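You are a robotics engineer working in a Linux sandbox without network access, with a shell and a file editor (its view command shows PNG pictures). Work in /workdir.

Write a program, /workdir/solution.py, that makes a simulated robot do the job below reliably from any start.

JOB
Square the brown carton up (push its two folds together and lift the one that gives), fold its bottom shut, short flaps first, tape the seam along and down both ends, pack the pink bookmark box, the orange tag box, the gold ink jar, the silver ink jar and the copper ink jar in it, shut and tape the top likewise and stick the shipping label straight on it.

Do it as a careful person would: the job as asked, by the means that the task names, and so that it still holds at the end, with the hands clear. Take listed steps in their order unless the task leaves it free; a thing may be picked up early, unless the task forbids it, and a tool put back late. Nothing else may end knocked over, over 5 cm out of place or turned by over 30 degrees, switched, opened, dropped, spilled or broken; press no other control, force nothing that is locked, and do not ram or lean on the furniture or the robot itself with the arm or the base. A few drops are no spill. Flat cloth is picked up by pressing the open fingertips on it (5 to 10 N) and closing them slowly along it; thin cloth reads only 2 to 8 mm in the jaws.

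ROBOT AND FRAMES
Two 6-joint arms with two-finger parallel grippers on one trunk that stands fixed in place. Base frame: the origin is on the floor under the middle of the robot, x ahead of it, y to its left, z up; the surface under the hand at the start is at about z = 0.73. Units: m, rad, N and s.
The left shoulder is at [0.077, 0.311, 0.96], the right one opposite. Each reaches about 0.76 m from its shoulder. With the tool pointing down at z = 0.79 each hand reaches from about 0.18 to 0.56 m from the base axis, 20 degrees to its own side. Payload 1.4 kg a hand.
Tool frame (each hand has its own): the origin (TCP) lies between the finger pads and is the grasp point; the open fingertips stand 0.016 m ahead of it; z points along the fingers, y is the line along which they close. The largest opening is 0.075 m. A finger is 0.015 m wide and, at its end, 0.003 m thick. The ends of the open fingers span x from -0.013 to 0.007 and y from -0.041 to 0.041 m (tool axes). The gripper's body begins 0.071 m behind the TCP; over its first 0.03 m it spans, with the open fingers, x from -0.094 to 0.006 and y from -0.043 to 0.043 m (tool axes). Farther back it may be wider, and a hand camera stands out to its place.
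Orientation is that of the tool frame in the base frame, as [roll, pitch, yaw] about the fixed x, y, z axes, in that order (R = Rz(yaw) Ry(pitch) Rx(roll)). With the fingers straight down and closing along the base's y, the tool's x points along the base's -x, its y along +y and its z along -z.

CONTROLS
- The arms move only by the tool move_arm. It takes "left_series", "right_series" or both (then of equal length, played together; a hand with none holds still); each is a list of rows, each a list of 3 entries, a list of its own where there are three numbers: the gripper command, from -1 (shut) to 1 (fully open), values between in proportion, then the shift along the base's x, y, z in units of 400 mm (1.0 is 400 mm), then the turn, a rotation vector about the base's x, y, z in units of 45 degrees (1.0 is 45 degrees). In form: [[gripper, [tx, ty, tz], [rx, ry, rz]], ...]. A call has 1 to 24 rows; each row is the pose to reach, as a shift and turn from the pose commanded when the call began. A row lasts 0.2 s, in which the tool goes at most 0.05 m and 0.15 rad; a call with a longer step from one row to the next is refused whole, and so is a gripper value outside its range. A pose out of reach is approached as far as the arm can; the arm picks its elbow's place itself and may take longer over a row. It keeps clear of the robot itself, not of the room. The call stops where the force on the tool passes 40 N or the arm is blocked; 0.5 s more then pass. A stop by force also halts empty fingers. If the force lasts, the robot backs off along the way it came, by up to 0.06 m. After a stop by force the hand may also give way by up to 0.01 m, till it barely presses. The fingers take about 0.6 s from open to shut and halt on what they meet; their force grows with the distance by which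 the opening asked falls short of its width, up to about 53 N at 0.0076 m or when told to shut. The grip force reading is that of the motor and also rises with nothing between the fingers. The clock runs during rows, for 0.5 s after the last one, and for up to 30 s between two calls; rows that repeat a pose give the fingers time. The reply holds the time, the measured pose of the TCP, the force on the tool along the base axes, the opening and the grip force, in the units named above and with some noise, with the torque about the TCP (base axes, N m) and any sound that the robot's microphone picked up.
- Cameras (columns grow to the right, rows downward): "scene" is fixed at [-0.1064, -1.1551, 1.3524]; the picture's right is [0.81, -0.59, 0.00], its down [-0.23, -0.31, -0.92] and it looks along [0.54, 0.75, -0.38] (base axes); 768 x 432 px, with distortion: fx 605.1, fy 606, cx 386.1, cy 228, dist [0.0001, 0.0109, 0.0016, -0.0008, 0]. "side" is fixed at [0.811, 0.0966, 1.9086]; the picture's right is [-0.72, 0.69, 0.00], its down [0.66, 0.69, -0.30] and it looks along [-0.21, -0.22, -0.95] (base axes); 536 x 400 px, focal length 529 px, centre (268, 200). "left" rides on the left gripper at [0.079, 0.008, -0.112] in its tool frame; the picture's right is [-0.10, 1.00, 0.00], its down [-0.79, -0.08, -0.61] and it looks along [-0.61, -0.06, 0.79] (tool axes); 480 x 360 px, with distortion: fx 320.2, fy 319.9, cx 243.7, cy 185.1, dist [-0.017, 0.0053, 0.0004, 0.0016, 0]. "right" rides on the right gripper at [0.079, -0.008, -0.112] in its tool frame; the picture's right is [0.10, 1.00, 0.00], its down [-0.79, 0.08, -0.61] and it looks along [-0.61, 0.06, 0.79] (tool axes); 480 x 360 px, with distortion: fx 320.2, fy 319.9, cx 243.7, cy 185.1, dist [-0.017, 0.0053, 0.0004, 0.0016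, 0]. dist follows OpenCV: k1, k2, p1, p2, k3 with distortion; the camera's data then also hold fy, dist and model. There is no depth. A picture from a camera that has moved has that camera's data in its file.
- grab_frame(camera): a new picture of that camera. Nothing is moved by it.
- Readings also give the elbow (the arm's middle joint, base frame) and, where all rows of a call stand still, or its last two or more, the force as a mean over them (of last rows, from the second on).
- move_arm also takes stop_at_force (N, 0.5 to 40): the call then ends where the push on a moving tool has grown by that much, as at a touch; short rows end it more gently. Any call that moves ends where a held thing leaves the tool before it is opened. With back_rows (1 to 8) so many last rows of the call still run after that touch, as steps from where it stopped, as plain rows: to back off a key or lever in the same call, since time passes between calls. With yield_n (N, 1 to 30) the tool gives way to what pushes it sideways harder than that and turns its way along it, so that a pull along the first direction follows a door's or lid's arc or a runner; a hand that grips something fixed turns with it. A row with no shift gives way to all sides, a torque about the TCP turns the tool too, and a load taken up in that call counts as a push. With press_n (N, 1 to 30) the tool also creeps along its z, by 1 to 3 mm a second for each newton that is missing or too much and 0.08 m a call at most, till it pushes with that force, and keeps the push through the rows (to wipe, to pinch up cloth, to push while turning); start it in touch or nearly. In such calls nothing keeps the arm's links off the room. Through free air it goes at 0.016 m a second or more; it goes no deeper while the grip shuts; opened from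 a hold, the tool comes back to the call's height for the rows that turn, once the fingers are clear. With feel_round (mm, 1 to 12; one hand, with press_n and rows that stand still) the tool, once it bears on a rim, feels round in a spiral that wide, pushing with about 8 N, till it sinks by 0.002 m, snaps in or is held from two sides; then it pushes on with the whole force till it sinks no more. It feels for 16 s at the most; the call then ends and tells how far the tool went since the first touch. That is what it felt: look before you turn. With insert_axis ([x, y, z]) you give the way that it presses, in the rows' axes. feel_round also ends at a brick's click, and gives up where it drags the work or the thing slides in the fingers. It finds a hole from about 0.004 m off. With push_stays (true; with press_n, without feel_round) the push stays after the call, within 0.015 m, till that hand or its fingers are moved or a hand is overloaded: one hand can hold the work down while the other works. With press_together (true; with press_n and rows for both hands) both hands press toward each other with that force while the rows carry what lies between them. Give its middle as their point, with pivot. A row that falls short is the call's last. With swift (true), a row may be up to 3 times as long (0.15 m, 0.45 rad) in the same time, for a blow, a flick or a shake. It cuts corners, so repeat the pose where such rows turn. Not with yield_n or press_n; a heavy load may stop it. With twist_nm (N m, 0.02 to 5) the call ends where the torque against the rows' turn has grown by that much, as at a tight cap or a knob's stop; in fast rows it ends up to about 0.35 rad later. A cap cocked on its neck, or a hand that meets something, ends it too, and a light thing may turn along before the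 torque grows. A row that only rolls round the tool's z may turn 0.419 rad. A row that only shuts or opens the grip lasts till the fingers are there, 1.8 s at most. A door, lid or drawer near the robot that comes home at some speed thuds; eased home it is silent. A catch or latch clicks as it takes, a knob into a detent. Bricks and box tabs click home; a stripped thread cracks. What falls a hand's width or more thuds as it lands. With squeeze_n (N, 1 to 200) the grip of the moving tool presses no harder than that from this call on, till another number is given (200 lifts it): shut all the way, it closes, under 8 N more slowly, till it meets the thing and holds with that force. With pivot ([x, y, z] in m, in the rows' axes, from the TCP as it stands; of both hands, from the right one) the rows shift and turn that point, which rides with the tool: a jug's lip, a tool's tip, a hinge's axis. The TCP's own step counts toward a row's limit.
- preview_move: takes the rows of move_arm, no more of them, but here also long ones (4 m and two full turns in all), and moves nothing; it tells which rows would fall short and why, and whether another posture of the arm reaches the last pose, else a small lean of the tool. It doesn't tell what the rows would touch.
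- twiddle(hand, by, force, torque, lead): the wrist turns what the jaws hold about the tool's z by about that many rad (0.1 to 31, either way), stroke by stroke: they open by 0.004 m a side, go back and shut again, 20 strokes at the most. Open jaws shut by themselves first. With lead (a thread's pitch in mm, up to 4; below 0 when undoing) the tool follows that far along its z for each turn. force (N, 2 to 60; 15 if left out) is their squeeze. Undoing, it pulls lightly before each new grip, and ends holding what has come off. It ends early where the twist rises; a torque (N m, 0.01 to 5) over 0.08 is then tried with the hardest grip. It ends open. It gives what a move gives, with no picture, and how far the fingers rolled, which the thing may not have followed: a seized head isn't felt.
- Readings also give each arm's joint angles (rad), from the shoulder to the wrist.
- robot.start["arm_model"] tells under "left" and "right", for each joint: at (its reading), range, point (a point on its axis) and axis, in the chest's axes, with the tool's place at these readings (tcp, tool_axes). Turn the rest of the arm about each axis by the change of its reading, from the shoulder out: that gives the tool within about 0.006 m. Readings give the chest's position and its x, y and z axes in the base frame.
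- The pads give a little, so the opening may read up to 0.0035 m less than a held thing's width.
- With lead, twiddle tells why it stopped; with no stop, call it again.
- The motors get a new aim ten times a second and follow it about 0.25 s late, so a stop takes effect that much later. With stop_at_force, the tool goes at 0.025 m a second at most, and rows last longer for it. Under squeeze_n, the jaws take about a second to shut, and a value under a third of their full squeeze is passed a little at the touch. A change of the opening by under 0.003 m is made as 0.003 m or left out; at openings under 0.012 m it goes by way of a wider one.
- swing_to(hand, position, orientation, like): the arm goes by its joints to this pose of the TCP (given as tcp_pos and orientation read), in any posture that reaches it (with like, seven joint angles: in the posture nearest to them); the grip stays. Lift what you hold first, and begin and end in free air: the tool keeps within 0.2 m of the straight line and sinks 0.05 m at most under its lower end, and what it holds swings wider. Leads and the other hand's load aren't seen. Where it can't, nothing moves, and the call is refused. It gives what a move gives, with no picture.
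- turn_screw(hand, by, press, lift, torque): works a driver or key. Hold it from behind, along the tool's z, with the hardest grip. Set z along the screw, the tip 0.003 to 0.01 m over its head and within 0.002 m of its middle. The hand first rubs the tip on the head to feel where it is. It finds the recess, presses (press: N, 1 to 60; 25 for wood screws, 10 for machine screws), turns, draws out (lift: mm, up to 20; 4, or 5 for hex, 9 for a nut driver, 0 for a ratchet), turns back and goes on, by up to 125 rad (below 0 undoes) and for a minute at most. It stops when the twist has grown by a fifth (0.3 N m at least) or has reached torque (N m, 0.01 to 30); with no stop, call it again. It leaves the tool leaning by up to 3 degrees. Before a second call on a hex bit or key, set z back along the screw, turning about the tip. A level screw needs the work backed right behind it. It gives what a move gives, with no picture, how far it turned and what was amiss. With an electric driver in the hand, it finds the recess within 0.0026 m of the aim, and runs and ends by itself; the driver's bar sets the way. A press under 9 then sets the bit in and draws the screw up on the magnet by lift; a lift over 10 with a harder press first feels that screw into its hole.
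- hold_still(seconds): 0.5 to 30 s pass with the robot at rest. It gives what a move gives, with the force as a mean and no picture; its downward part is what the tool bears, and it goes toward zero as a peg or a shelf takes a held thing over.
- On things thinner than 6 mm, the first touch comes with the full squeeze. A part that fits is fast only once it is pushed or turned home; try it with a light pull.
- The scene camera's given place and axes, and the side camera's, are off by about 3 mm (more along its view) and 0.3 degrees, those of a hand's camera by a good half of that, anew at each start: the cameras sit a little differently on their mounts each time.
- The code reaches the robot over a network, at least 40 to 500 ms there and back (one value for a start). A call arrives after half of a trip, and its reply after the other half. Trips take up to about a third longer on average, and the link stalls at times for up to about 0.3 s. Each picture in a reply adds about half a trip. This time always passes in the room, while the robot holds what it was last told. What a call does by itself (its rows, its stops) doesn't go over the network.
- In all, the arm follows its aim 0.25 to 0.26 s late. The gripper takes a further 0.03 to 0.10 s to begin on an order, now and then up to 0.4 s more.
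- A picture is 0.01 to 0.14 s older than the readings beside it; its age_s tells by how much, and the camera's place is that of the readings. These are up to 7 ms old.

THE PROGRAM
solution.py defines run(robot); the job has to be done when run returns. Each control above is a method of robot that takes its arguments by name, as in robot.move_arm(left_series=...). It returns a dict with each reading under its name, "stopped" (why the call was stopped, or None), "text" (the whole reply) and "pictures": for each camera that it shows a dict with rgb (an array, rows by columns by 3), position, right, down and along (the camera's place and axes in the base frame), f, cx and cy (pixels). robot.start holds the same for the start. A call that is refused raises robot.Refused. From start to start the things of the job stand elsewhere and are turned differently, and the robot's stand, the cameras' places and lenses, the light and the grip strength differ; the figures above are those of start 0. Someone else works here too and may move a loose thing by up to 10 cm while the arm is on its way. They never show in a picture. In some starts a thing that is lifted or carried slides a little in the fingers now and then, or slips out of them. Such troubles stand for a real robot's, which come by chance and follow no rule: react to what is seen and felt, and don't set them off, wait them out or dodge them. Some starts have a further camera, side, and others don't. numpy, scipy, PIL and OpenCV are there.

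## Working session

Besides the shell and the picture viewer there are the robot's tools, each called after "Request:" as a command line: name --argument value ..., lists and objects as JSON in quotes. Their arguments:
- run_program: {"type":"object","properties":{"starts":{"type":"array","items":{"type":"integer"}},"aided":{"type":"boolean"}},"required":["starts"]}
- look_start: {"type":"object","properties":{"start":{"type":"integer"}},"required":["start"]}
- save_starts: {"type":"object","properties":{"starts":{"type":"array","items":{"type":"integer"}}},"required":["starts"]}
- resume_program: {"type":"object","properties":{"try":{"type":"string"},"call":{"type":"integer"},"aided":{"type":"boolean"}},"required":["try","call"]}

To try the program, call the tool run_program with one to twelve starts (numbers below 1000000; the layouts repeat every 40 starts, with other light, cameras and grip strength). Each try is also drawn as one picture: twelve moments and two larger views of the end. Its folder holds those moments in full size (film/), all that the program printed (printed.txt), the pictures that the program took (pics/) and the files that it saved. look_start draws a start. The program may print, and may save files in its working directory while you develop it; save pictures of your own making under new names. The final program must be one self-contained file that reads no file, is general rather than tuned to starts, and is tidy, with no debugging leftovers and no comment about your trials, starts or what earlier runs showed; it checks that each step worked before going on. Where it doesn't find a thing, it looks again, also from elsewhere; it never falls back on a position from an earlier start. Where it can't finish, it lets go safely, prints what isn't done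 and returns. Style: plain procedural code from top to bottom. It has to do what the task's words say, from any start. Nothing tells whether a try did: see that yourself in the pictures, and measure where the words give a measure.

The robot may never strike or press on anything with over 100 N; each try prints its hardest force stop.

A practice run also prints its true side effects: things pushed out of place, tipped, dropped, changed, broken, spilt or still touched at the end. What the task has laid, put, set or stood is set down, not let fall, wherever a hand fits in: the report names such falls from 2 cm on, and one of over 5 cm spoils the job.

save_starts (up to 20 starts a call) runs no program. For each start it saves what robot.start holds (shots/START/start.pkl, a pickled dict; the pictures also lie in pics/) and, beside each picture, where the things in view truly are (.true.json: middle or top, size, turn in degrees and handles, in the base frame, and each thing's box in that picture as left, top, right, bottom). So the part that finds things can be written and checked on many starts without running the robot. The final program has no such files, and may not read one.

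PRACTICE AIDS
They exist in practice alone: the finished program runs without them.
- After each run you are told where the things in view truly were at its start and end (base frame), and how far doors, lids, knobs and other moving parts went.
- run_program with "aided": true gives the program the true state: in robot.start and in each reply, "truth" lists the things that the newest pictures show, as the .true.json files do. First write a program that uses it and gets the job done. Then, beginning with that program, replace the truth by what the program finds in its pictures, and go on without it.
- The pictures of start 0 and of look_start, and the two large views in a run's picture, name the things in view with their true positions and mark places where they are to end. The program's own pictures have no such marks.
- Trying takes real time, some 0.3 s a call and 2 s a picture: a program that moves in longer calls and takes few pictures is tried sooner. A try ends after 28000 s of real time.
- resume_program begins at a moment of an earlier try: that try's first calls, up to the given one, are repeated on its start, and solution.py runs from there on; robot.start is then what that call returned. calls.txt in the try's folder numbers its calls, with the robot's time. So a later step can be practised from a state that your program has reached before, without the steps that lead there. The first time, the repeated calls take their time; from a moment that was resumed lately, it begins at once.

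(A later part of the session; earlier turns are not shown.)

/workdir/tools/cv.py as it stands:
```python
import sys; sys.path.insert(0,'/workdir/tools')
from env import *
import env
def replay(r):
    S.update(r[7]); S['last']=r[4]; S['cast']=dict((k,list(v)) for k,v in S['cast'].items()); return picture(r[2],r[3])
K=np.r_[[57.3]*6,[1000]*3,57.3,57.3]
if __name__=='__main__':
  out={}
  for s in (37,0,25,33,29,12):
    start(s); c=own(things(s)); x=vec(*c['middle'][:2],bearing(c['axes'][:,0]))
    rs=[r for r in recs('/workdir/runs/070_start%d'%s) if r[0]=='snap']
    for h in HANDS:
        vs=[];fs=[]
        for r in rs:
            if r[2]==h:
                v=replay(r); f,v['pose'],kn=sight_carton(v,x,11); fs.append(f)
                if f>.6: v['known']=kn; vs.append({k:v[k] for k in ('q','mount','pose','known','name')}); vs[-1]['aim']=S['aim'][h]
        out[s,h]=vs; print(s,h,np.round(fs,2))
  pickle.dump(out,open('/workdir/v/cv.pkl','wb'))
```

```bash
cd /workdir && cat src/things.py src/survey.py src/carton.py src/main.py src/dbg.py exp/full.py exp/sqx.py
```

```text
# ---------------------------------------------------------------- how the things look

TITLES = {'flat': 'flat carton', 'tray': 'tray', 'gun': 'tape gun', 'label': 'shipping label', 'pink': 'pink bookmark box', 'orange': 'orange tag box',
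          'gold': 'gold ink jar', 'silver': 'silver ink jar', 'copper': 'copper ink jar'}
# For each thing the step and the turns with which it is sought, and the share of its outline that must be found.
SEARCH = {'flat': (0.012, np.arange(0, 180, 8), 0.55), 'tray': (0.012, np.arange(0, 180, 8), 0.3), 'gun': (0.01, np.arange(0, 360, 8), 0.4),
          'label': (0.01, np.arange(-60, 61, 10), 0.45), 'pink': (0.008, np.arange(0, 180, 8), 0.45), 'orange': (0.008, np.arange(0, 180, 10), 0.45)}


def part(at, middle, half, colour, form=CUBE):
    return box(at[0] + at[1] @ middle, at[1], half), colour, form


def placed(x, z):
    return vec(x[0], x[1], z), rot(EZ, x[2])


def flat_carton(x):
    u = heading(x[2])
    return carton(vec(x[0], x[1], TABLE + 0.0061), np.stack([u, EZ, cross(u, EZ)], 1), 2, np.zeros(8))


def carton_parts(c):
    return [(plate, 'tan', CUBE) for plate in plates(c)]


def flat_parts(x, colour='card'):
    """The upper face of the flat carton."""
    every, thin = plates(flat_carton(x)), 0.0015
    return [(box(every[k][0] + thin * EZ - trim * every[k][1][:, 1], every[k][1], every[k][2] - vec(0, trim, thin)), colour, CUBE)
            for k, trim in ((1, 0), (2, 0), (5, 0.0004), (6, 0.0009), (9, 0.0004), (10, 0.0009))]


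def thing_parts(name, x):
    """The parts by which a loose thing is known, at a place and turn x."""
    at = placed(x, TABLE)
    if name == 'flat':
        return flat_parts(x)
    if name == 'gun':
        return [part(at, vec(-0.0023, 0.006, 0.03), (0.0536, 0.0536, 0.024), 'tape', DRUM), part(at, vec(-0.0023, 0.006, 0.054), (0.0355, 0.0355, 0.001), 'red', DRUM),
                part(at, vec(-0.1257, -0.0225, 0.0295), (0.0635, 0.01, 0.015), 'red')]
    if name == 'label':
        return [part(at, vec(0, 0, 0.0745), (0.051, 0.0387, 0.0002), 'white'), part(at, vec(0.036, 0, 0.037), (0.0535, 0.0586, 0.0366), 'grey')]
    if name == 'tray':
        return [part(at, vec(0, 0, 0.005), (0.125, 0.1, 0.005), 'green')]
    return [part(at, vec(0, 0, 0.003 + SIZES[name][2] / 2), SIZES[name] / 2, name)]


def known(*but):
    """The boxes of the things that may hide others."""
    return [b for name, boxes in S['things'].items() if name not in but + ('tray', 'beyond') for b in boxes]


def slops(views):
    return [(0.0015, 0.005) if view['name'] in HANDS else (0.002, 0.003) for view in views]


def doubt(information, yaw, lever):
    """How far a fitted thing may be off, from what is known of its place and, at this index, its turn."""
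    spread = np.sqrt(np.diag(np.linalg.inv(information)))
    return max(spread[0], spread[1], lever * np.radians(spread[yaw]))


def worth(view, points):
    """How well a view shows these points: its pixels to a metre there, less where it is aslant or they are hidden."""
    sight = points.mean(0) - view['pose'][0]
    return in_sight(view, points, []).mean() * view['K'][0, 0] * sight[2] ** 2 / np.linalg.norm(sight) ** 3


def close_up(view, points):
    return view['name'] in HANDS and worth(view, points) > 250 and view['pose'][1][2, 2] < -0.15


def find_jar(name, views, middle, extent):
    """The likeliest lid within an extent of a middle, and how sure that is.
    In a glare all metals look alike, so the metal counts for less where no other jar is in question or more views are of no help."""
    others, best = known(name), (vec(*middle[:2], 0), 0)
    lenient = all(jar in S['things'] for jar in JARS if jar != name) or extent[0] < 0.05 or len(views) > 9
    for view in views:
        for at, share, metal in lids(view):
            if np.all(np.abs(at[:2] - middle[:2]) < extent) and gaps(at - 0.03 * EZ, others) > 0.012 and in_sight(view, at[None], others)[0]:
                sureness = share / 0.66 * (1 if metal == name else 0.82 if lenient else 0.6)
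                best = max(best, (vec(*at[:2], 0), sureness if close_up(view, at[None]) else sureness / 1.6), key=lambda fit: fit[1])
    log('  jar', name, best[0], 'sure %.2f' % best[1], error(name, best[0]))
    return best


def fit_thing(name, x, views):
    """Fits a thing near x in the two views that show that place best. Gives its place and turn, and how sure that is: from 1 on it can be grasped by it."""
    if name in JARS:
        return find_jar(name, views, x, (0.02, 0.02))
    points = corners([p[0] for p in thing_parts(name, x)])
    points = (points + points.mean(0)) / 2
    views = sorted(views, key=lambda view: worth(view, points))[::-1][:2]
    views = [view for view in views if worth(view, points) >= 0.5 * worth(views[0], points)]
    step, _, need = SEARCH[name]
    x, found, _, information = refine(lambda x: thing_parts(name, x), x, vec(0.02, 0.02, 10), views, known(name), slops(views), (1.2 * step, 0.006, 0.004, 0.003))
    off = doubt(information, 2, 0.18 if name == 'gun' else 0.1)
    log('  fit', name, x, 'found %.2f doubt %.1f' % (found, 1000 * off), [(v['name'], int(worth(v, points))) for v in views], error(name, x))
    return x, found / need if off < 0.004 and close_up(views[0], points) else min(found / need, 0.99) * min(1, 0.004 / off)


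def locate(name, views, middle, extent):
    if name in JARS:
        return find_jar(name, views, middle, extent)
    step, yaws, _ = SEARCH[name]
    peaks = search(lambda x: thing_parts(name, x)[:None if name == 'gun' else 1], views, [] if name == 'tray' else known(name), middle, extent, step, yaws, 3)
    fits = [fit_thing(name, x, views) for x in peaks]
    return max(zip(fits, (1.25, 1.05, 1)), key=lambda f: f[0][1] * f[1])[0]


def note(name, x, rise=0.0):
    """Keeps a thing's place and turn, and the room that it takes."""
    S['at'][name] = x
    if name == 'gun':
        p, G = lying_gun(x)
        S['things'][name] = [box(p, G, [0.05, 0.05, 0.027]), box(p + G @ vec(0.085, -0.04, 0), G, [0.032, 0.024, 0.027]),
                             box(p + G @ vec(-0.125, -0.025, 0), G, [0.065, 0.011, 0.015])]
    elif name == 'label':
        S['things'][name] = [part(placed(x, TABLE), middle, half, None)[0] for middle, half in
                             ((vec(0.033, 0, 0.0375), (0.059, 0.06, 0.0375)), (vec(-0.04, 0, 0.0745), (0.015, 0.042, 0.004)))]
    elif name == 'tray':
        S['things'][name] = [thing_parts(name, x)[0][0]]
    else:
        foot = TABLE + rise + (0.004 if gaps(vec(x[0], x[1], TABLE), S['things']['tray']) <= 0 else 0)
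        S['things'][name] = [box(*placed(x, foot + SIZES[name][2] / 2), SIZES[name] / 2)]


def look_down(target, lean=0.0, hand=None):
    """A view from above a place, by the camera of the nearer hand."""
    hand = hand or ('left' if target[1] > -0.08 else 'right')
    if np.linalg.norm((tip(OTHER[hand]) - target)[:2]) < 0.25:
        park(OTHER[hand])
    S['grip'][hand] = -1
    aim_camera(hand, vec(target[0], target[1], TABLE + 0.02), lean * EY - EZ, 0.34)
    return picture(hand)


def seek(name, views):
    """Finds a loose thing on the table, first near where it last was. Till the views show it well, more are taken:
    from above its likeliest place, and all over the table."""
    S['things'].pop(name, None)
    last = S['at'].get(name)
    spots = sorted([vec(x, y, 0) for x in (0.38, 0.58) for y in (-0.55, -0.2, 0.15)], key=lambda p: 0 if last is None else np.linalg.norm((p - last)[:2]))
    for k in range(0 if last is None else -3, 11):
        x, sureness = locate(name, views, last, (0.13, 0.13)) if k < 0 else locate(name, views, vec(0.5, -0.18), (0.32, 0.62))
        if sureness >= 1:
            return note(name, x)
        x = last if k == -3 else x
        target = spots[k // 2] if k > 0 and k % 2 else corners([p[0] for p in thing_parts(name, x)]).mean(0)
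        views.append(look_down(target, 0.25 * (0, 1, -1)[(k if k < 0 else k // 2) % 3]))
    raise Trouble('the %s is not to be found' % TITLES[name])


def recheck(name, hand):
    """Looks at a thing again from the hand that hovers over it. Gives the rigid motion by which it is off, or None if that is more than a little."""
    old, views, at, opening = S['at'][name], [picture(hand)], goal(hand), S['grip'][hand]
    x, sureness = fit_thing(name, old, views)
    if sureness < 1.2:
        x, sureness = max((x, sureness), locate(name, views, old, (0.12, 0.12)), key=lambda f: f[1])
    if sureness >= 1:
        note(name, x)
    else:
        seek(name, views + [picture(camera) for camera in S['fixed']])
        park(OTHER[hand])
    x = S['at'][name]
    turn = rot(EZ, 0 if name in JARS else wrap(x[2] - old[2], 180 if name in SIZES else 360))
    if np.linalg.norm((x - old)[:2]) > 0.015 or turn[0, 0] < 0.99:
        return None
    if sureness < 1:
        S['grip'][hand] = opening
        travel(hand, at)
        settle(hand)
    return vec(x[0], x[1], 0) - turn @ vec(old[0], old[1], 0), turn


def level(c):
    """The carton resting on the table, with the axis that is most nearly upright quite so."""
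    up = c['axes'][:, np.abs(c['axes'][2]).argmax()]
    return on_table(moved(c, from_rotvec(cross(up, EZ) * np.sign(up[2]))))


def altered(c, x):
    """The carton shifted, turned, sheared and with its flaps bent by the numbers x."""
    return dict(moved(c, from_rotvec(np.radians(x[3:6])), by=x[:3]), opened=c['opened'] + x[6], flaps=c['flaps'] + x[7:])


def flap_angle(c, k, views):
    """The angle at which the views show the edges of flap k best."""
    angles, others = np.arange(-20, 125, 4), known('carton')
    scores = -((angles - c['flaps'][k]) / 30) ** 2
    for i, angle in enumerate(angles):
        for view in views:
            line = contour(view, carton_parts(bent(c, [k], angle)), others, 0.007)
            if len(line['points']) > 3:
                miss, sure, pixel = edges(view, line, 0.003)
                scores[i] += (np.minimum(sure, 0.5) * np.exp(-0.5 * (miss / (pixel + 0.001)) ** 2) - 0.2).sum()
    return angles[scores.argmax()]


def fit_carton(c, views, wide=False):
    """The carton as the views show it near where it is thought to be, and the share of its outline that they show there."""
    c = level(c)
    if wide:
        x = search(lambda x: carton_parts(moved(c, rot(EZ, x[2]))), views, [], c['middle'], (0.13, 0.13), 0.012, np.arange(-42, 43, 7))[0]
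        c = moved(c, rot(EZ, x[2]), by=vec(*(x[:2] - c['middle'][:2]), 0))
    spread = np.r_[0.015, 0.015, 0.001, 0.3, 0.3, 5, 0.3 if c['flaps'].max() > 80 else 4, np.where(c['flaps'] > 80, 0.01, 3)]
    slop = [(0.0015, 0.005) if view['name'] in HANDS else (0.0008, 0.0008) for view in views]
    x, found, _, information = refine(lambda x: carton_parts(altered(c, x)), np.zeros(15), spread, views, known('carton'), slop, (0.018, 0.012, 0.007, 0.004, 0.003), blur=1)
    return level(altered(c, x)), found * min(1, 0.005 / doubt(information, 5, 0.09))


def carton_in_sight(hand):
    """The share of the carton's corners that a free hand's camera has before it."""
    place, axes = within(pose(hand), camera_mount(hand))
    x, y, z = ((corners(plates(S['carton'])) - place) @ axes).T
    return 0 if S['push'][hand].any() or len(S['held'][hand]) else np.mean((z > 0.06) & (np.abs(x) < 0.7 * z) & (y > -0.52 * z) & (y < 0.3 * z))


def see_carton(loose=(), free=None):
    """Looks where the carton is, and at what angles its loose flaps stand. Gives how far it is from where it was thought to be.
    Where the views leave a doubt it looks again with every camera, and then from elsewhere with a free hand."""
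    before, hand = S['carton'], max(HANDS, key=carton_in_sight)
    names = ['scene'] + [hand] * int(carton_in_sight(hand) > 0.25)
    views = [picture(name) for name in names]
    if before['opened'] < 5 and see_flat(views):
        S['maybe'] = []
        return np.linalg.norm(folds(S['carton']) - folds(before), axis=1).max()
    for effort in range(4 if free else 2):
        c, found = fit_carton(before, views)
        if found < 0.72:
            c, found = max([(c, found + 0.03)] + [fit_carton(guess, views, True) for guess in [before] + S['maybe']], key=lambda fit: fit[1])
        for k in loose:
            c = bent(c, [k], flap_angle(c, k, views))
        if len(loose):
            c, found = fit_carton(c, views)
        c = judge(c, found, effort, views)
        if found > 0.6 - 0.04 * effort:
            note_carton(c)
            S['maybe'] = []
            return np.linalg.norm(folds(c) - folds(before), axis=1).max()
        if effort == 0:
            views += [picture(name) for name in S['fixed'] if name not in names]
        elif free:
            aim_camera(free, c['middle'], unit(c['middle'] - shoulder(free)) * (effort - 1) - EZ, 0.42)
            views.append(picture(free))
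    raise Trouble('the carton is not as it should be')


def view_carton(loose=()):
    """Looks at the carton with the scene camera and, from its other side, with that of the left hand."""
    S['grip']['left'] = -1
    aim_camera('left', S['carton']['middle'], heading(-75) - 0.75 * EZ, 0.44)
    see_carton(loose, 'right')
    park('left')


# ---------------------------------------------------------------- calibration

FAULT_SPREAD = vec(0.02, 0.035, 0.035, 0.07, 0.07, 0.1, 0.018, 0.014, 0.004, 0.012, 0.012)


def vantage_points(hand, parts, count):
    """Joint angles, as different as can be, from which a hand's camera sees the flat carton."""
    at, axes = camera_mount(hand)
    sight, outline = unit(axes @ vec(0, -0.17, 1)), np.vstack(vertices(parts))
    R = np.concatenate([tool_axes()] * 3)
    p = outline.mean(0) - np.repeat([0.3, 0.36, 0.43], len(tool_axes()))[:, None] * (R @ sight) - R @ at
    local = ((outline - p[:, None]) @ R - at) @ axes
    shown = ((np.abs(local[..., 0]) < 0.72 * local[..., 2]) & (np.abs(local[..., 1] + 0.12 * local[..., 2]) < 0.42 * local[..., 2])).mean(1)
    good = (pose_costs(hand, p, R, obstacles(), S['want'][OTHER[hand]], 0) < 1.0) & (p[:, 2] > TABLE + 0.15) & ((R @ sight)[:, 2] < -0.55) & (shown > 0.75)
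    q = joints(hand, p[good], R[good])
    if len(q) < count:
        raise Trouble('the %s camera cannot be brought over the carton' % hand)
    chosen = [q[((R @ sight)[good, 2] - shown[good]).argmin()]]
    while len(chosen) < count:
        chosen.append(q[np.min([np.linalg.norm((q - c) * vec(2, 1.5, 1.5, 1.2, 1.2, 0.6), axis=1) for c in chosen], 0).argmax()])
    for i in range(1, count):
        chosen[i:] = sorted(chosen[i:], key=lambda c: np.abs(c - chosen[i - 1]).max())
    return chosen


def sight_carton(view, x, wide):
    """Corrects a view's pose by the flat carton; the pose may be off by wide degrees. Gives the share of the outline found, the pose and what is known of it."""
    p, R = view['pose']
    grid = np.linspace(-wide, wide, 15)
    spins = np.array([from_rotvec(R @ np.radians([a, b, c])) for a in grid for b in grid for c in grid[1::2]])
    scores = cover(view, flat_parts(x, 'warm'), lambda points: p + (points - p) @ spins, 0.012)
    view = dict(view, pose=(p, spins[np.argmax(scores)] @ R))
    balance(view, flat_parts(x))
    if view['name'] not in S['cast']:
        return 0, view['pose'], None
    parts, slop = flat_parts(x), (0.02, 0.06) if view['name'] in HANDS else (0.008, 0.005)
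    _, found, change, information = refine(lambda _: parts, vec(), vec(), [view], [], [slop], (0.02, 0.012, 0.007, 0.004, 0.003, 0.002), 0.005)
    return found, nudged(view['pose'], change), information[:6, :6]


def fit_fault(hand, views):
    """The arm's faults that explain best where its camera was found to be."""
    def misses(fault):
        poses = [within(true_pose(hand, view['q'], fault), view['mount']) for view in views]
        return np.concatenate([view['weight'] @ np.r_[p - view['pose'][0], rotvec(R @ view['pose'][1].T)] for view, (p, R) in zip(views, poses)] + [fault / FAULT_SPREAD])

    S['fault'][hand] = least_squares(misses, S['fault'][hand], x_scale=FAULT_SPREAD, loss='soft_l1', f_scale=2).x


def calibrate(hand, x):
    """Looks at the flat carton from several postures and learns how the arm's readings differ from where its hand is.
    Gives the carton's place and turn, with its two ends told apart."""
    views, S['grip'][hand], S['fault'][hand] = [], -1, np.zeros(11)
    for q in vantage_points(hand, flat_parts(x), 8):
        travel(hand, true_pose(hand, q), roughly=True)
        view = picture(hand)
        ways = [x] if views else [x, x + vec(0, 0, 180)]
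        (found, view['pose'], information), way = max(((sight_carton(view, way, 11 if len(views) < 3 else 5), way) for way in ways), key=lambda r: r[0][0])
        log('sight', hand, round(found, 2), way)
        if found > 0.6:
            x = way
            view['weight'] = np.linalg.inv(np.linalg.cholesky(4 * np.linalg.inv(information) + np.diag(np.repeat([0.001, 0.003], 3) ** 2)))
            views.append(view)
            fit_fault(hand, views)
    log('   fault', np.round(S['fault'][hand] * np.r_[[57.3] * 6, [1000] * 3, 57.3, 57.3], 1))
    if len(views) < 5:
        raise Trouble('the %s camera does not see the flat carton well' % hand)
    return x


def find_flat(views):
    """The flat carton's place and turn, and the share of its outline that the views show."""
    step, yaws, _ = SEARCH['flat']
    x = search(lambda x: flat_parts(x, 'warm'), views, [], vec(0.48, -0.2), (0.25, 0.35), step, yaws)[0]
    for view in views:
        balance(view, flat_parts(x))
    return max((refine(flat_parts, x + vec(0, 0, a), vec(0.02, 0.02, 5), views, [], slops(views), (0.015, 0.008, 0.004, 0.003))[:2] for a in (0, 180)), key=lambda fit: fit[1])


def see_flat(views):
    """Whether the carton lies flat about where it was; if so, its place is noted."""
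    c = S['carton']
    x = vec(*c['middle'][:2], bearing(c['axes'][:, 0]))
    for start in [x] + search(lambda x: flat_parts(x, 'warm'), views, [], x, (0.15, 0.15), 0.012, x[2] + np.arange(-48, 49, 8)):
        x, found = refine(flat_parts, start, vec(0.02, 0.02, 5), views, known('carton'), slops(views), (0.015, 0.008, 0.004, 0.003))[:2]
        log('  flat', x, round(found, 2), error('flat', x))
        if found > 0.72:
            note_carton(flat_carton(x))
            return True
    return False


def table_edge(views):
    """Where the table's front edge runs: the line across the base's x, before the tray, at which the views' brightness steps most."""
    xs, ys = corners(S['things']['tray'])[:, 0].min() + np.arange(-0.09, -0.012, 0.002), np.arange(-0.65, 0.35, 0.02)
    points, scores = np.stack(np.broadcast_arrays(xs[:, None], ys, TABLE), -1), 0
    for view in views:
        before, behind = [sample(view['look'], pixels(view, points + side * EX)[0]) for side in (-0.004, 0.004)]
        shown = in_sight(view, points.reshape(-1, 3), known()).reshape(points.shape[:2])
        step = cv2.blur((behind - before) / (behind + before + 1)[..., :1] * shown[..., None], (7, 1))
        scores += np.minimum(np.linalg.norm(step, axis=-1), 0.2).sum(1)
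    log('edge', xs[scores.argmax()], xs[-1], (scores / scores.max() * 9).astype(int)[::3])
    return xs[scores.argmax()]


def fence():
    """Keeps the arms off the back of the table and off what lies left of the tray, where other people's things stand."""
    side = corners(S['things']['tray'])[:, 1].max()
    S['things']['beyond'] = [box([S['edge'] + 0.72, 0, TABLE], np.eye(3), [0.25, 1, 0.3]), box([0.7, side + 0.34, TABLE], np.eye(3), [0.5, 0.3, 0.11])]


def survey():
    """Calibrates the arms and cameras on the flat carton and finds the things of the job."""
    S['things'], S['nudge'], S['cast'] = {'beyond': [box([0.7, 0, TABLE], np.eye(3), [0.5, 1, 0.11])]}, {}, {}
    for hand in HANDS:
        park(hand)
    fixed = [picture(name) for name in S['fixed']]
    x, found = find_flat(fixed)
    if found < SEARCH['flat'][2]:
        x, found = find_flat([look_down(vec(0.45, -0.2, 0))])
    log('flat', x, found, error('flat', x))
    if found < SEARCH['flat'][2]:
        raise Trouble('the flat carton is not to be found')
    S['things']['beyond'].append(box([x[0] + 0.55, 0, 0.9], np.eye(3), [0.25, 1, 0.2]))
    views = []
    for hand, spots in (('right', [(0.05, -0.33)]), ('left', [(-0.04, 0.34), (0.14, 0.3)])):
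        x = calibrate(hand, x)
        views += [look_down(vec(x[0] + ahead, x[1] + aside, 0), hand=hand) for ahead, aside in spots]
    for view in fixed:
        _, (p, R), _ = sight_carton(view, x, 1)
        S['nudge'][view['name']] = np.r_[p - view['pose'][0], rotvec(R @ view['pose'][1].T)]
    views += [picture(name) for name in S['fixed']]
    note_carton(flat_carton(x))
    if not see_flat(views[3:]) or np.linalg.norm((S['carton']['middle'] - x)[:2]) > 0.008:
        raise Trouble('the flat carton was moved')
    for name in ('gun', 'label', 'tray') + tuple(SIZES)[:3] + ('copper', 'silver'):
        seek(name, views)
    S['edge'], S['home'] = table_edge(views), S['at']['gun']
    fence()


# ---------------------------------------------------------------- the carton's model

LONG, WIDE, TALL, CARD, FLAP = 0.22, 0.15, 0.101, 0.0035, 0.0763


def carton(middle, axes, opened, flaps):
    """Axes: along the long walls, across them, bottom to top. Flaps: four at the bottom, four at the top, in degrees inward."""
    return {'middle': np.asarray(middle, float), 'axes': axes, 'opened': float(opened), 'flaps': np.asarray(flaps, float)}


def folds(c):
    """The middles of the four folds; wall k runs from fold k to the next, and walls 0 and 2 are the long ones."""
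    u, v, _ = c['axes'].T
    half = WIDE / 2 * (np.sin(np.radians(c['opened'])) * v - np.cos(np.radians(c['opened'])) * u)
    return c['middle'] + np.array([-LONG / 2 * u - half, LONG / 2 * u - half, LONG / 2 * u + half, -LONG / 2 * u + half])


def hinge(c, k):
    """Middle of the hinge of flap k, with the directions along it, out of the wall and out of the carton's end."""
    a, b = folds(c)[[k % 4, (k + 1) % 4]]
    along, end = unit(b - a), c['axes'][:, 2] * (1 if k > 3 else -1)
    out = cross(along, c['axes'][:, 2])
    return (a + b) / 2 + out * CARD / 2 + end * (0.047 if k % 2 else 0.051), along, out, end


def flap_frame(c, k, angle=None):
    """The hinge of flap k, the direction from it to the flap's edge and the flap's outer normal."""
    at, _, out, end = hinge(c, k)
    a = np.radians(c['flaps'][k] if angle is None else angle)
    return at, np.cos(a) * end - np.sin(a) * out, np.cos(a) * out + np.sin(a) * end


def plates(c):
    """The four walls and the eight flaps as boxes."""
    walls, flaps = [], []
    for k in range(8):
        at, along, out, end = hinge(c, k)
        _, reach, normal = flap_frame(c, k)
        half = (WIDE if k % 2 else LONG) / 2
        flaps.append(box(at + reach * FLAP / 2, np.stack([along, reach, normal], 1), [half - 0.003, FLAP / 2, CARD / 2]))
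        if k < 4:
            walls.append(box(at - end * ((at - c['middle']) @ end), np.stack([along, end, out], 1), [half, TALL / 2, CARD / 2]))
    return walls + flaps


def moved(c, turn=np.eye(3), about=None, by=0):
    about = c['middle'] if about is None else about
    return dict(c, middle=about + turn @ (c['middle'] - about) + by, axes=turn @ c['axes'])


def corners(boxes):
    signs = np.array([[x, y, z] for x in (-1, 1) for y in (-1, 1) for z in (-1, 1)])
    return np.vstack([middle + (signs * half) @ axes.T for middle, axes, half in boxes])


def on_table(c):
    return moved(c, by=(TABLE - corners(plates(c))[:, 2].min()) * EZ)


def bench():
    """The carton's working place, on the table and clear of the tray, and the turn of its long walls that suits both arms there."""
    place = vec(max(np.clip(S['edge'] + 0.16, 0.43, 0.445), S['edge'] + 0.065), min(-0.2, corners(S['things']['tray'])[:, 1].min() - 0.155), 0)
    return place, bearing(place - shoulder('right')) - 59


def note_carton(c):
    S['carton'], S['things']['carton'] = c, plates(c)


# ---------------------------------------------------------------- the job

def let_go():
    """Puts back what the hands hold, frees them from the carton and parks them."""
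    for hand in HANDS[::-1]:
        S['point'][hand] = TIP
        name, at = S['taken'].get(hand, (None, None))
        if name is None or width(hand) < 0.01:
            let_off(hand)
            name = None
            grip(hand, min(width(hand) + 0.015, 0.075) if width(hand) > 0.001 else 0, squeeze_n=200)
        try:
            if 'carton' in S and np.linalg.norm((tip(hand) - S['carton']['middle'])[:2]) < 0.2:
                if not name:
                    withdraw(hand, 0.015 * EZ - 0.05 * goal(hand)[1][:, 2])
                withdraw(hand, max(corners(plates(S['carton']))[:, 2].max() + 0.03 - tip(hand)[2], 0.01) * EZ)
            else:
                withdraw(hand, 0.03 * EZ)
        except Trouble:
            push(**{hand: 0 * EZ})
        if name:
            travel(hand, shifted(at, 0.04 * EZ))
            go(hand, at, step=0.008)
            grip(hand, min(width(hand) + 0.02, 0.075))
            let_off(hand)
            go(hand, shifted(at, 0.05 * EZ))
            note(name, S['at'][name])
    for hand in HANDS:
        park(hand)


def put_gun_back():
    shift_gun(S['home'])
    for hand in HANDS:
        park(hand)


STEPS = ([('finding the things', survey, ()), ('squaring the carton up', square_up, ()), ('standing it on its top', stand, (0,)),
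          ('shutting and taping the bottom', seal, (0,)), ('turning the carton over', stand, (1,))]
         + [('packing the ' + TITLES[name], pack, (name,)) for name in SIZES]
         + [('shutting and taping the top', seal, (1,)), ('taking the label', take_label, ()), ('laying the label on', lay_label, ()),
            ('rubbing the label on', rub_label, ()), ('putting the tape gun back', put_gun_back, ())])


def attempt(what, step, arguments):
    """Tries a step up to four times, letting go after each failure. Tells whether it was done."""
    for _ in range(TRIES):
        try:
            log('STEP', what, S.get('n'), S['last'].get('t'))
            step(*arguments)
            mark(what)
            return True
        except (Trouble, S['robot'].Refused) as trouble:
            print('While %s: %s.' % (what, trouble))
            log('TROUBLE', S.get('n'), trouble)
        for _ in range(3):
            try:
                let_go()
                break
            except (Trouble, S['robot'].Refused) as trouble:
                print('While letting go: %s.' % trouble)
        if S['taken']:
            break
    return False


def work(steps):
    for i, step in enumerate(steps):
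        if not attempt(*step):
            print('Not done: %s.' % '; '.join(what for what, _, _ in steps[i:]))
            return
    print('The carton is packed, taped and labelled.')
import pickle
REC = open('rec.pkl', 'wb')
LOG = open('log.txt', 'w')
np.set_printoptions(precision=4, suppress=True, linewidth=200, legacy='1.25')


def log(*a):
    print(*a, file=LOG, flush=True)


def slim(r):
    return {k: v for k, v in r.items() if k != 'pictures'}


def dump(*a):
    pickle.dump(a, REC)
    REC.flush()


def mine():
    return {k: v for k, v in S.items() if k not in ('robot', 'last', 'axes', 'n', 'cache', 'seen', 'fresh')}


def trace(r, plan):
    S['n'] = S.get('n', 0) + 1
    S['fresh'] = {}
    dump('move', S['n'], slim(r), mine(), list(plan))
    for h in plan:
        g, G = goal(h)
        log('  #%d %s' % (S['n'], h[0]), (tip(h) * 1000).round(0), 'e', ((tip(h) - g - G @ S['point'][h]) * 1000).round(0), 'F', np.round(r[h + '_wrist_force']), 'w%.1f/%.0f' % (1000 * r[h + '_gripper_width'], r[h + '_finger_force']), (r['stopped'] or '')[:70])
    for line in r['text'].split('\n'):
        if not line.startswith(('t:', 'stop', 'left_', 'right_', 'chest', 'left joints', 'right joints')) and line:
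            log('     !', line)


def truth():
    t = S['last'].get('truth') or []
    t = t['things'] if isinstance(t, dict) else t
    return {x['name']: x for x in t}


def wait(t):
    S['n'] = S.get('n', 0) + 1
    S['last'] = S['robot'].hold_still(seconds=t)


def mark(name):
    wait(0.5)
    dump('move', S['n'], slim(S['last']), mine(), [])
    log('MARK', name, S['n'])


def resume(robot, run, n):
    begin(robot)
    f = open('/workdir/runs/%s/rec.pkl' % run, 'rb')
    while True:
        try:
            r = pickle.load(f)
        except EOFError:
            break
        if r[0] == 'move' and r[1] <= n:
            S.update(r[3])
    S['n'] = n
    log('resumed', run, n, robot.start.get('t'))



def grab(name):
    S['n'] = S.get('n', 0) + 1
    r = S['robot'].grab_frame(camera=name)
    S['last'] = {**S['last'], **slim(r)}
    S.setdefault('seen', {}).update(truth()); S.setdefault('fresh', {}).update(truth())
    dump('snap', S['n'], name, r['pictures'][name], slim(S['last']), r.get('truth'), {h: np.copy(S['fault'][h]) for h in HANDS}, mine())
    return r['pictures'][name]


TRIES = 4


def run(robot):
    begin(robot)
    work(STEPS)


TRIES = 2


def run(robot):
    begin(robot)
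    S['hard'] = 27 + 3 * (int(abs(robot.start['left_tcp_pos'][0]) * 1e4) % 3)
    work(STEPS[:2])
```

```bash
cd /workdir && cat tools/bl.py; cd tools; python3 bl.py 103 102 2>&1 | tail -60
```

```text
from cv import *
# the right arm's lead during the hard push and the rocking
for run in sys.argv[1:]:
    prev=None; L=open('/workdir/runs/%s/log.txt'%run).read().split('\n')
    ns=[int(L[i+1].split()[0][1:]) for i,l in enumerate(L) if l.startswith('hard')]
    R={r[1]:r for r in recs('/workdir/runs/'+run) if r[0]=='move'}
    for n in ns:
        out=run[4:]+' '
        for k in (n,n+1):
            r=R[k]; S.update(r[3]); S['last']=r[2]
            p,A=forward('right',S['aim']['right']); q,B=read_pose('right'); t=truth_carton(truth())
            out+='| %d lead %.0f mm %.0f deg dq %s op %.0f %s '%(S['hard'],1000*np.linalg.norm(p-q),np.degrees(np.linalg.norm(rotvec(A@B.T))),np.degrees(S['aim']['right']-read_joints('right')).round().astype(int),t['opened'] if t else -1,'STOP' if r[2]['stopped'] else '')
            if r[2]['stopped']: msg=r[2]['stopped']
        print(out)
print(msg)
Traceback (most recent call last):
  File "/workdir/tools/bl.py", line 4, in <module>
    prev=None; L=open('/workdir/runs/%s/log.txt'%run).read().split('\n')
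                 ~~~~^^^^^^^^^^^^^^^^^^^^^^^^^^^^^^^^
FileNotFoundError: [Errno 2] No such file or directory: '/workdir/runs/103/log.txt'
```

```bash
cd /workdir && ls runs | tail -40; cd tools; python3 bl.py $(ls ../runs | grep -E '^(099|10[0-3])') 2>&1 | tail -80
```

```text
097_start130
098_start200
098_start201
098_start202
098_start204
098_start205
098_start206
098_start207
098_start209
098_start211
098_start212
098_start213
098_start214
099_start213
100_start201
101_start201
102_start141
102_start202
102_start204
102_start205
102_start206
102_start207
102_start211
102_start223
102_start226
102_start230
102_start231
102_start234
103_start255
103_start256
103_start257
103_start258
103_start259
103_start260
103_start261
103_start262
103_start264
103_start265
103_start267
103_start268
start141 | 33 lead 146 mm 36 deg dq [ 7  1  2  9 34  0] op 6 STOP | 33 lead 1 mm 0 deg dq [0 0 0 0 0 0] op 6  
start141 | 33 lead 137 mm 35 deg dq [ 7 -1  1  6 33  0] op 6 STOP | 33 lead 1 mm 0 deg dq [0 0 0 0 0 0] op 6  
start202 | 33 lead 144 mm 36 deg dq [ 8  0  1  3 35  2] op 6 STOP | 33 lead 1 mm 0 deg dq [0 0 0 0 0 0] op 6  
start202 | 33 lead 139 mm 34 deg dq [ 7 -1  0  2 33  3] op 6 STOP | 33 lead 1 mm 0 deg dq [0 0 0 0 0 0] op 6  
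start204 | 27 lead 134 mm 30 deg dq [ 7  0  2 12 27 -1] op 2  | 27 lead 131 mm 27 deg dq [ 8  0  3 12 21 -1] op 2  
start204 | 29 lead 114 mm 29 deg dq [ 5  0  1  7 28  0] op 12  | 29 lead 122 mm 29 deg dq [ 7  0  4  4 28  2] op 6 STOP 
start205 | 33 lead 143 mm 36 deg dq [ 7  1  2 10 34  0] op 6 STOP | 33 lead 1 mm 0 deg dq [0 0 0 0 0 0] op 6  
start205 | 33 lead 137 mm 34 deg dq [ 7 -1  1  6 33  3] op 6 STOP | 33 lead 1 mm 0 deg dq [0 0 0 0 0 0] op 6  
start206 | 33 lead 147 mm 36 deg dq [ 7  1  2 10 34  1] op 6 STOP | 33 lead 2 mm 0 deg dq [0 0 0 0 0 0] op 6  
start206 | 33 lead 144 mm 34 deg dq [ 7  0  2 11 32  0] op 6 STOP | 33 lead 2 mm 0 deg dq [0 0 0 0 0 0] op 6  
start207 | 33 lead 154 mm 35 deg dq [ 9  0  0  3 34  0] op 7 STOP | 33 lead 2 mm 0 deg dq [0 0 0 0 0 0] op 6  
start207 | 33 lead 140 mm 35 deg dq [ 7 -1  1  9 34  0] op 2 STOP | 33 lead 1 mm 0 deg dq [0 0 0 0 0 0] op 2  
start211 | 27 lead 128 mm 30 deg dq [ 5  1  3 15 25  3] op 12  | 27 lead 122 mm 25 deg dq [ 6  1  5 12 21  4] op 12  
start223 | 33 lead 150 mm 37 deg dq [ 7  1  3 12 34  0] op 8 STOP | 33 lead 2 mm 0 deg dq [0 0 0 0 0 0] op 7  
start223 | 33 lead 148 mm 36 deg dq [ 7  0  2 13 34  0] op 7 STOP | 33 lead 2 mm 0 deg dq [0 0 0 0 0 0] op 6  
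start226 | 33 lead 149 mm 37 deg dq [ 7  0  2 10 36  0] op 6 STOP | 33 lead 1 mm 0 deg dq [0 0 0 0 0 0] op 6  
start226 | 33 lead 137 mm 35 deg dq [ 6 -1  1  8 34  0] op 6 STOP | 33 lead 1 mm 0 deg dq [0 0 0 0 0 0] op 6  
start230 | 33 lead 139 mm 35 deg dq [ 7  0  0  1 34  3] op 7 STOP | 33 lead 1 mm 0 deg dq [0 0 0 0 0 0] op 6  
start230 | 33 lead 141 mm 35 deg dq [ 7 -2 -1 -1 33  2] op 2 STOP | 33 lead 1 mm 0 deg dq [0 0 0 0 0 0] op 2  
start231 | 33 lead 165 mm 37 deg dq [ 9  0  0  3 36  2] op 6 STOP | 33 lead 1 mm 0 deg dq [0 0 0 0 0 0] op 6  
start231 | 33 lead 155 mm 34 deg dq [ 9 -2  0  1 33  3] op 6 STOP | 33 lead 1 mm 0 deg dq [0 0 0 0 0 0] op 6  
start234 | 30 lead 144 mm 32 deg dq [ 7  1  3 15 28  5] op 12  | 30 lead 135 mm 27 deg dq [ 8  2  4 12 23  6] op 13  
start255 | 27 lead 108 mm 28 deg dq [ 5  0  1  8 26  0] op 12  | 27 lead 109 mm 26 deg dq [ 6  1  3  8 23  1] op 13  
start256 | 27 lead 123 mm 28 deg dq [ 7 -1  0  4 28  0] op 2  | 27 lead 124 mm 27 deg dq [ 8  0  3  2 26  2] op 2 STOP 
start256 | 27 lead 113 mm 27 deg dq [ 5  0  1  7 26  0] op 2  | 27 lead 122 mm 27 deg dq [ 7  0  3  5 26  1] op 2 STOP 
start257 | 27 lead 122 mm 28 deg dq [ 5  0  2 13 26  3] op 2  | 27 lead 118 mm 25 deg dq [ 6  0  4 12 21  3] op 2  
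start257 | 28 lead 121 mm 29 deg dq [ 5  0  2 11 28  2] op 2  | 28 lead 121 mm 25 deg dq [ 7  1  4 10 23  4] op 12  
start258 | 27 lead 117 mm 28 deg dq [ 6  0  1  8 26  1] op 12  | 27 lead 117 mm 25 deg dq [ 7  1  3  8 22  1] op 13  
start259 | 27 lead 112 mm 28 deg dq [ 6  0  0  3 28  2] op 12  | 27 lead 115 mm 26 deg dq [ 7  0  2  2 26  4] op 5 STOP 
start260 | 27 lead 118 mm 29 deg dq [ 6 -1 -1 -4 28  2] op 11  | 27 lead 118 mm 25 deg dq [ 8  0 -2 -2 24  5] op 5 STOP 
start261 | 27 lead 114 mm 28 deg dq [ 6  0  1  7 27  0] op 11  | 27 lead 113 mm 26 deg dq [ 7  0  3  6 23  1] op 13  
start262 | 27 lead 105 mm 27 deg dq [ 5  0  0  4 26  0] op 12  | 27 lead 106 mm 25 deg dq [ 7  0  2  4 23  1] op 13  
start264 | 27 lead 113 mm 27 deg dq [ 6 -1  0  3 27  2] op 10  | 27 lead 112 mm 24 deg dq [ 8  0  1  3 23  3] op 12  
start265 | 27 lead 126 mm 29 deg dq [ 7 -1  1  4 28  1] op 2  | 27 lead 128 mm 27 deg dq [ 8 -1  3  3 27  1] op 2 STOP 
start267 | 27 lead 107 mm 28 deg dq [ 5  0  0  5 27  0] op 11  | 27 lead 107 mm 25 deg dq [ 7  0  2  4 23  1] op 11  
start268 | 27 lead 127 mm 29 deg dq [ 6  0  2 13 26  3] op 2  | 27 lead 122 mm 25 deg dq [ 7  1  3 13 21  3] op 2  
start268 | 28 lead 127 mm 29 deg dq [ 6  1  2 11 27  3] op 12  | 28 lead 121 mm 24 deg dq [ 7  1  3  9 23  4] op 13  
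stopped in row 4 (right hand): the arm was blocked (hand on something outside); the commanded pose is now the measured one
```

```bash
cd /workdir && for r in 103_start255 103_start256 103_start257 103_start258 103_start259 103_start260 103_start262 103_start265 103_start267 103_start268 102_start204; do echo == $r; grep -v "travel\|aim " runs/$r/log.txt | grep -m1 -B3 -A8 "^hard" | cut -c1-120; done
```

```text
== 103_start255
  #163 l [387. -44. 726.] e [ 4.  2. -3.] F [ 0.  8. 10.] w0.0/42 
  #163 r [ 299. -399.  731.] e [-2.  7. -1.] F [ 0. -7. -2.] w0.0/40 
  #164 r [ 307. -399.  752.] e [5. 1. 1.] F [-2. -7. -2.] w0.0/40 
hard 27
  #165 l [386. -49. 728.] e [ 2. -3. -1.] F [ 4. 23. 11.] w0.0/42 
  #165 r [ 309. -393.  757.] e [7. 7. 6.] F [ -5. -23.   1.] w0.0/40 
  #166 r [ 317. -392.  758.] e [15.  8.  7.] F [ -4. -28.   3.] w0.0/40 
  #167 l [386. -48. 728.] e [ 3. -2. -1.] F [ 1. 23.  8.] w0.0/42 
  #167 r [ 322. -389.  777.] e [19.  9.  9.] F [ -5. -24.   5.] w0.0/40 
  #168 l [386. -47. 728.] e [ 3. -1. -1.] F [ 1. 20.  9.] w0.0/42 
  #168 r [ 322. -386.  787.] e [19.  8.  6.] F [ -4. -19.   4.] w0.0/40 
  #169 l [387. -47. 727.] e [ 3. -1. -2.] F [ 3. 16.  8.] w0.0/42 
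== 103_start256
  #84 l [448. -23. 727.] e [ 0. -1. -2.] F [-3.  7. 10.] w0.0/43 
  #84 r [ 380. -380.  731.] e [-3.  6. -1.] F [ 0. -6.  0.] w0.0/43 
  #85 r [ 388. -380.  753.] e [5. 1. 2.] F [-2. -9. -2.] w0.0/43 
hard 27
  #86 l [445. -29. 729.] e [-2. -7. -0.] F [-2. 24. 12.] w0.0/41 
  #86 r [ 395. -375.  757.] e [11.  5.  6.] F [ -4. -23.   0.] w0.0/43 
  #87 r [ 393. -382.  758.] e [ 9. -1.  7.] F [-0. -2.  0.] w0.0/43 stopped in row 4 (right hand): the arm was blocked (
  #88 l [ 396. -117.  734.] e [-51. -96.   5.] F [-4.  4.  1.] w0.0/42 
  #89 l [ 404. -120.  739.] e [-43. -99.  10.] F [-5.  3.  2.] w0.0/42 
  #89 r [ 385. -262.  777.] e [  1. 117.  10.] F [ 2. -1. -1.] w0.0/43 
  #90 l [ 413. -113.  739.] e [-34. -92.  10.] F [ 1. -1.  1.] w0.0/42 
  #90 r [ 391. -269.  788.] e [  7. 106.   8.] F [ 1. -0. -2.] w0.0/43 
== 103_start257
  #66 l [ 363. -126.  728.] e [-4.  3. -0.] F [ 0.  6. 10.] w0.0/40 
  #66 r [ 302. -491.  729.] e [-5.  3. -3.] F [ 0. -8. -1.] w0.0/41 
  #67 r [ 305. -491.  747.] e [-2.  1. -4.] F [-0. -8. -2.] w0.0/41 
hard 27
  #68 l [ 360. -132.  731.] e [-6. -3.  2.] F [ 1. 26. 12.] w0.0/40 
  #68 r [ 306. -485.  750.] e [-0.  7. -1.] F [ -3. -26.   0.] w0.0/41 
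  #69 r [ 316. -485.  747.] e [10.  7. -4.] F [ -2. -28.   1.] w0.0/41 
  #70 l [ 361. -131.  731.] e [-6. -2.  2.] F [ 0. 22. 11.] w0.0/40 
  #70 r [ 322. -486.  760.] e [15.  4. -8.] F [ -1. -25.   0.] w0.0/41 
  #71 l [ 361. -130.  730.] e [-5. -1.  2.] F [-2. 21. 10.] w0.0/40 
  #71 r [ 324. -486.  771.] e [16. -0. -9.] F [ -2. -22.   1.] w0.0/42 
  #72 l [ 361. -130.  730.] e [-5. -1.  1.] F [ 1. 17.  9.] w0.0/39 
== 103_start258
  #69 l [429. -83. 724.] e [-5.  3. -5.] F [-5.  9.  9.] w0.0/41 
  #69 r [ 343. -435.  730.] e [ 2.  9. -2.] F [ 2. -6. -2.] w0.0/42 
  #70 r [ 343. -434.  750.] e [ 1.  1. -1.] F [ 0. -9. -2.] w0.0/41 
hard 27
  #71 l [425. -88. 726.] e [-8. -3. -3.] F [ 8. 20. 12.] w0.0/41 
  #71 r [ 347. -428.  755.] e [4. 8. 4.] F [ -5. -23.   2.] w0.0/42 
  #72 r [ 360. -428.  759.] e [17.  7.  8.] F [ -5. -28.   3.] w0.0/41 
  #73 l [426. -88. 726.] e [-7. -2. -3.] F [ 3. 21.  9.] w0.0/41 
  #73 r [ 364. -425.  777.] e [20.  8. 10.] F [ -6. -23.   6.] w0.0/42 
  #74 l [427. -87. 725.] e [-7. -1. -3.] F [-0. 19.  9.] w0.0/41 
  #74 r [ 364. -422.  788.] e [20.  8.  8.] F [ -5. -19.   3.] w0.0/41 
  #75 l [427. -86. 725.] e [-6. -0. -4.] F [ 3. 14.  7.] w0.0/41 
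== 103_start259
  #83 l [412. -16. 726.] e [-0. -2. -3.] F [-2.  7.  8.] w0.0/43 
  #83 r [ 334. -375.  730.] e [-7.  3. -2.] F [-2. -8.  0.] w0.0/45 
  #84 r [ 341. -375.  750.] e [-0.  1. -1.] F [-1. -7. -3.] w0.0/45 
hard 27
  #85 l [411. -24. 728.] e [-1. -9. -1.] F [ 1. 23.  9.] w0.0/43 
  #85 r [ 343. -368.  755.] e [1. 8. 4.] F [ -4. -24.   1.] w0.0/46 
  #86 r [ 342. -375.  756.] e [0. 1. 5.] F [-1. -1. -0.] w0.0/46 stopped in row 4 (right hand): the arm was blocked; the
  #87 l [412. -43. 728.] e [ -0. -29.  -1.] F [ 3. 17.  6.] w0.0/44 
  #88 l [412. -37. 728.] e [  0. -22.  -0.] F [ 1. 21.  9.] w0.0/43 
  #88 r [ 343. -379.  770.] e [ 1. -5.  2.] F [ -5. -25.   5.] w0.0/45 
  #89 l [413. -35. 728.] e [  1. -20.  -1.] F [ 1. 17.  8.] w0.0/44 
  #89 r [ 345. -375.  784.] e [ 2. -5.  4.] F [ -5. -20.   5.] w0.0/45 
== 103_start260
  #67 l [423.  40. 728.] e [-4.  3. -1.] F [-3.  6. 11.] w0.0/41 
  #67 r [ 351. -321.  734.] e [3. 4. 2.] F [-4. -7.  1.] w0.0/42 
  #68 r [ 352. -320.  751.] e [3. 1. 0.] F [-2. -8. -2.] w0.0/42 
hard 27
  #69 l [422.  33. 730.] e [-5. -3.  1.] F [ 0. 24. 12.] w0.0/41 
  #69 r [ 360. -315.  757.] e [11.  6.  6.] F [ -6. -25.   2.] w0.0/42 
  #70 r [ 358. -321.  755.] e [ 9. -1.  4.] F [-1. -2. -0.] w0.0/42 stopped in row 5 (right hand): the arm was blocked; 
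  #71 l [425.  27. 730.] e [ -2. -10.   1.] F [ 1.  0. -0.] w0.0/42 stopped in row 3 (left hand): the force on the tool 
  #72 l [395. -30. 746.] e [-31. -66.  17.] F [1. 1. 0.] w0.0/42 
  #72 r [ 378. -214.  787.] e [ 29. 104.  19.] F [ 0. -1. -2.] w0.0/42 
  #73 l [399. -29. 746.] e [-28. -65.  17.] F [ 0. -0.  1.] w0.0/42 
  #73 r [ 377. -221.  796.] e [27. 94. 15.] F [-0. -0. -2.] w0.0/42 
== 103_start262
  #83 l [390.   8. 727.] e [ 0.  3. -2.] F [-2.  8. 11.] w0.0/36 
  #83 r [ 335. -356.  729.] e [-7.  7. -3.] F [ 2. -6. -0.] w0.0/40 
  #84 r [ 344. -355.  751.] e [2. 2. 0.] F [-0. -6. -2.] w0.0/40 
hard 27
  #85 l [388.   3. 728.] e [-1. -2. -0.] F [-0. 26. 12.] w0.0/36 
  #85 r [ 346. -348.  755.] e [3. 9. 4.] F [ -4. -24.   2.] w0.0/40 
  #86 r [ 353. -346.  757.] e [10. 10.  6.] F [ -2. -29.   3.] w0.0/40 
  #87 l [388.   3. 728.] e [-1. -1. -1.] F [-2. 23. 10.] w0.0/36 
  #87 r [ 356. -342.  776.] e [13. 12.  8.] F [ -4. -24.   6.] w0.0/40 
  #88 l [389.   4. 728.] e [-1. -0. -0.] F [-2. 20. 10.] w0.0/36 
  #88 r [ 357. -340.  786.] e [14. 11.  6.] F [ -2. -19.   5.] w0.0/40 
  #89 l [389.   5. 728.] e [-1.  0. -1.] F [-2. 17.  8.] w0.0/36 
== 103_start265
  #65 l [464. -18. 729.] e [-2. -0.  0.] F [-2.  6. 10.] w0.0/43 
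  #65 r [ 394. -378.  731.] e [-4.  4. -1.] F [-2. -9.  0.] w0.0/41 
  #66 r [ 401. -378.  750.] e [ 3.  1. -1.] F [-0. -9. -2.] w0.0/42 
hard 27
  #67 l [462. -25. 731.] e [-4. -7.  2.] F [ 2. 23. 12.] w0.0/42 
  #67 r [ 404. -372.  753.] e [6. 6. 2.] F [ -4. -24.  -0.] w0.0/42 
  #68 r [ 403. -379.  754.] e [ 5. -0.  3.] F [-1. -3.  0.] w0.0/42 stopped in row 4 (right hand): the arm was blocked (
  #69 l [464. -35. 734.] e [ -2. -18.   5.] F [ 3. -1. -0.] w0.0/0 stopped in row 4 (left hand): the force on the tool p
  #70 l [427. -84. 739.] e [-39. -66.  10.] F [ 1. -1.  1.] w0.0/0 
  #70 r [ 397. -254.  776.] e [ -2. 123.   8.] F [ 3. -2. -1.] w0.0/42 
  #71 l [429. -81. 738.] e [-37. -63.   9.] F [-3.  1.  0.] w0.0/0 
  #71 r [ 400. -261.  785.] e [  1. 112.   5.] F [-0.  0. -2.] w0.0/43 
== 103_start267
  #85 l [424. -41. 727.] e [-3.  1. -2.] F [ 0.  6. 10.] w0.0/40 
  #85 r [ 332. -397.  731.] e [-5.  4. -1.] F [ 1. -6. -1.] w0.0/40 
  #86 r [ 334. -396.  750.] e [-4.  3. -1.] F [-2. -6. -3.] w0.0/41 
hard 27
  #87 l [420. -47. 729.] e [-6. -6. -0.] F [ 1. 24. 12.] w0.0/40 
  #87 r [ 334. -388.  754.] e [-3. 10.  3.] F [ -5. -22.   0.] w0.0/41 
  #88 r [ 338. -386.  754.] e [ 0. 12.  3.] F [ -6. -28.   3.] w0.0/41 
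  #89 l [421. -45. 729.] e [-6. -4.  0.] F [-0. 22. 10.] w0.0/41 
  #89 r [ 341. -383.  774.] e [ 3. 13.  6.] F [ -7. -24.   4.] w0.0/41 
  #90 l [422. -44. 729.] e [-5. -3. -0.] F [-1. 18. 10.] w0.0/40 
  #90 r [ 343. -381.  785.] e [ 4. 12.  5.] F [ -6. -19.   4.] w0.0/41 
  #91 l [422. -44. 729.] e [-4. -2. -0.] F [ 1. 15.  9.] w0.0/40 
== 103_start268
  #89 l [ 382. -133.  727.] e [-4.  3. -2.] F [-3.  8. 12.] w0.0/42 
  #89 r [ 330. -500.  730.] e [-0.  2. -2.] F [ 1. -8. -1.] w0.0/42 
  #90 r [ 329. -498.  746.] e [-2.  2. -5.] F [-1. -9. -2.] w0.0/42 
hard 27
  #91 l [ 379. -138.  730.] e [-7. -2.  1.] F [-4. 28. 14.] w0.0/42 
  #91 r [ 328. -492.  751.] e [-3.  8. -0.] F [ -2. -27.   0.] w0.0/42 
  #92 r [ 335. -491.  748.] e [ 4.  9. -3.] F [ -1. -28.   1.] w0.0/42 
  #93 l [ 379. -138.  730.] e [-7. -2.  1.] F [-2. 26. 12.] w0.0/42 
  #93 r [ 340. -492.  759.] e [ 9.  6. -9.] F [ -0. -25.   1.] w0.0/42 
  #94 l [ 380. -137.  729.] e [-6. -1.  0.] F [-2. 23. 12.] w0.0/43 
  #94 r [ 343. -492.  773.] e [11.  2. -8.] F [ -2. -22.   1.] w0.0/42 
  #95 l [ 380. -136.  729.] e [-6. -0.  0.] F [-3. 20. 10.] w0.0/43 
== 102_start204
  #78 l [407. -26. 727.] e [-1.  5. -2.] F [-5.  9. 11.] w0.0/40 
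  #78 r [ 407. -395.  728.] e [ 2.  6. -4.] F [ 4. -8. -2.] w0.0/40 
  #79 r [ 406. -394.  745.] e [ 0.  1. -6.] F [-0. -8. -2.] w0.0/39 
hard 27
  #80 l [406. -32. 729.] e [-1. -1. -0.] F [-4. 26. 13.] w0.0/40 
  #80 r [ 407. -387.  748.] e [ 1.  8. -3.] F [ -0. -26.  -0.] w0.0/40 
  #81 r [ 426. -385.  753.] e [20. 10.  2.] F [  4. -27.   1.] w0.0/39 
  #82 l [407. -31. 729.] e [-1. -0. -0.] F [-5. 23. 13.] w0.0/40 
  #82 r [ 427. -385.  767.] e [21.  8. -1.] F [  2. -24.   2.] w0.0/40 
  #83 l [407. -30. 729.] e [-1.  1. -0.] F [-3. 21. 10.] w0.0/40 
  #83 r [ 428. -385.  779.] e [22.  4. -1.] F [  1. -21.   2.] w0.0/40 
  #84 l [407. -30. 728.] e [-1.  1. -0.] F [-2. 17. 11.] w0.0/41 
```

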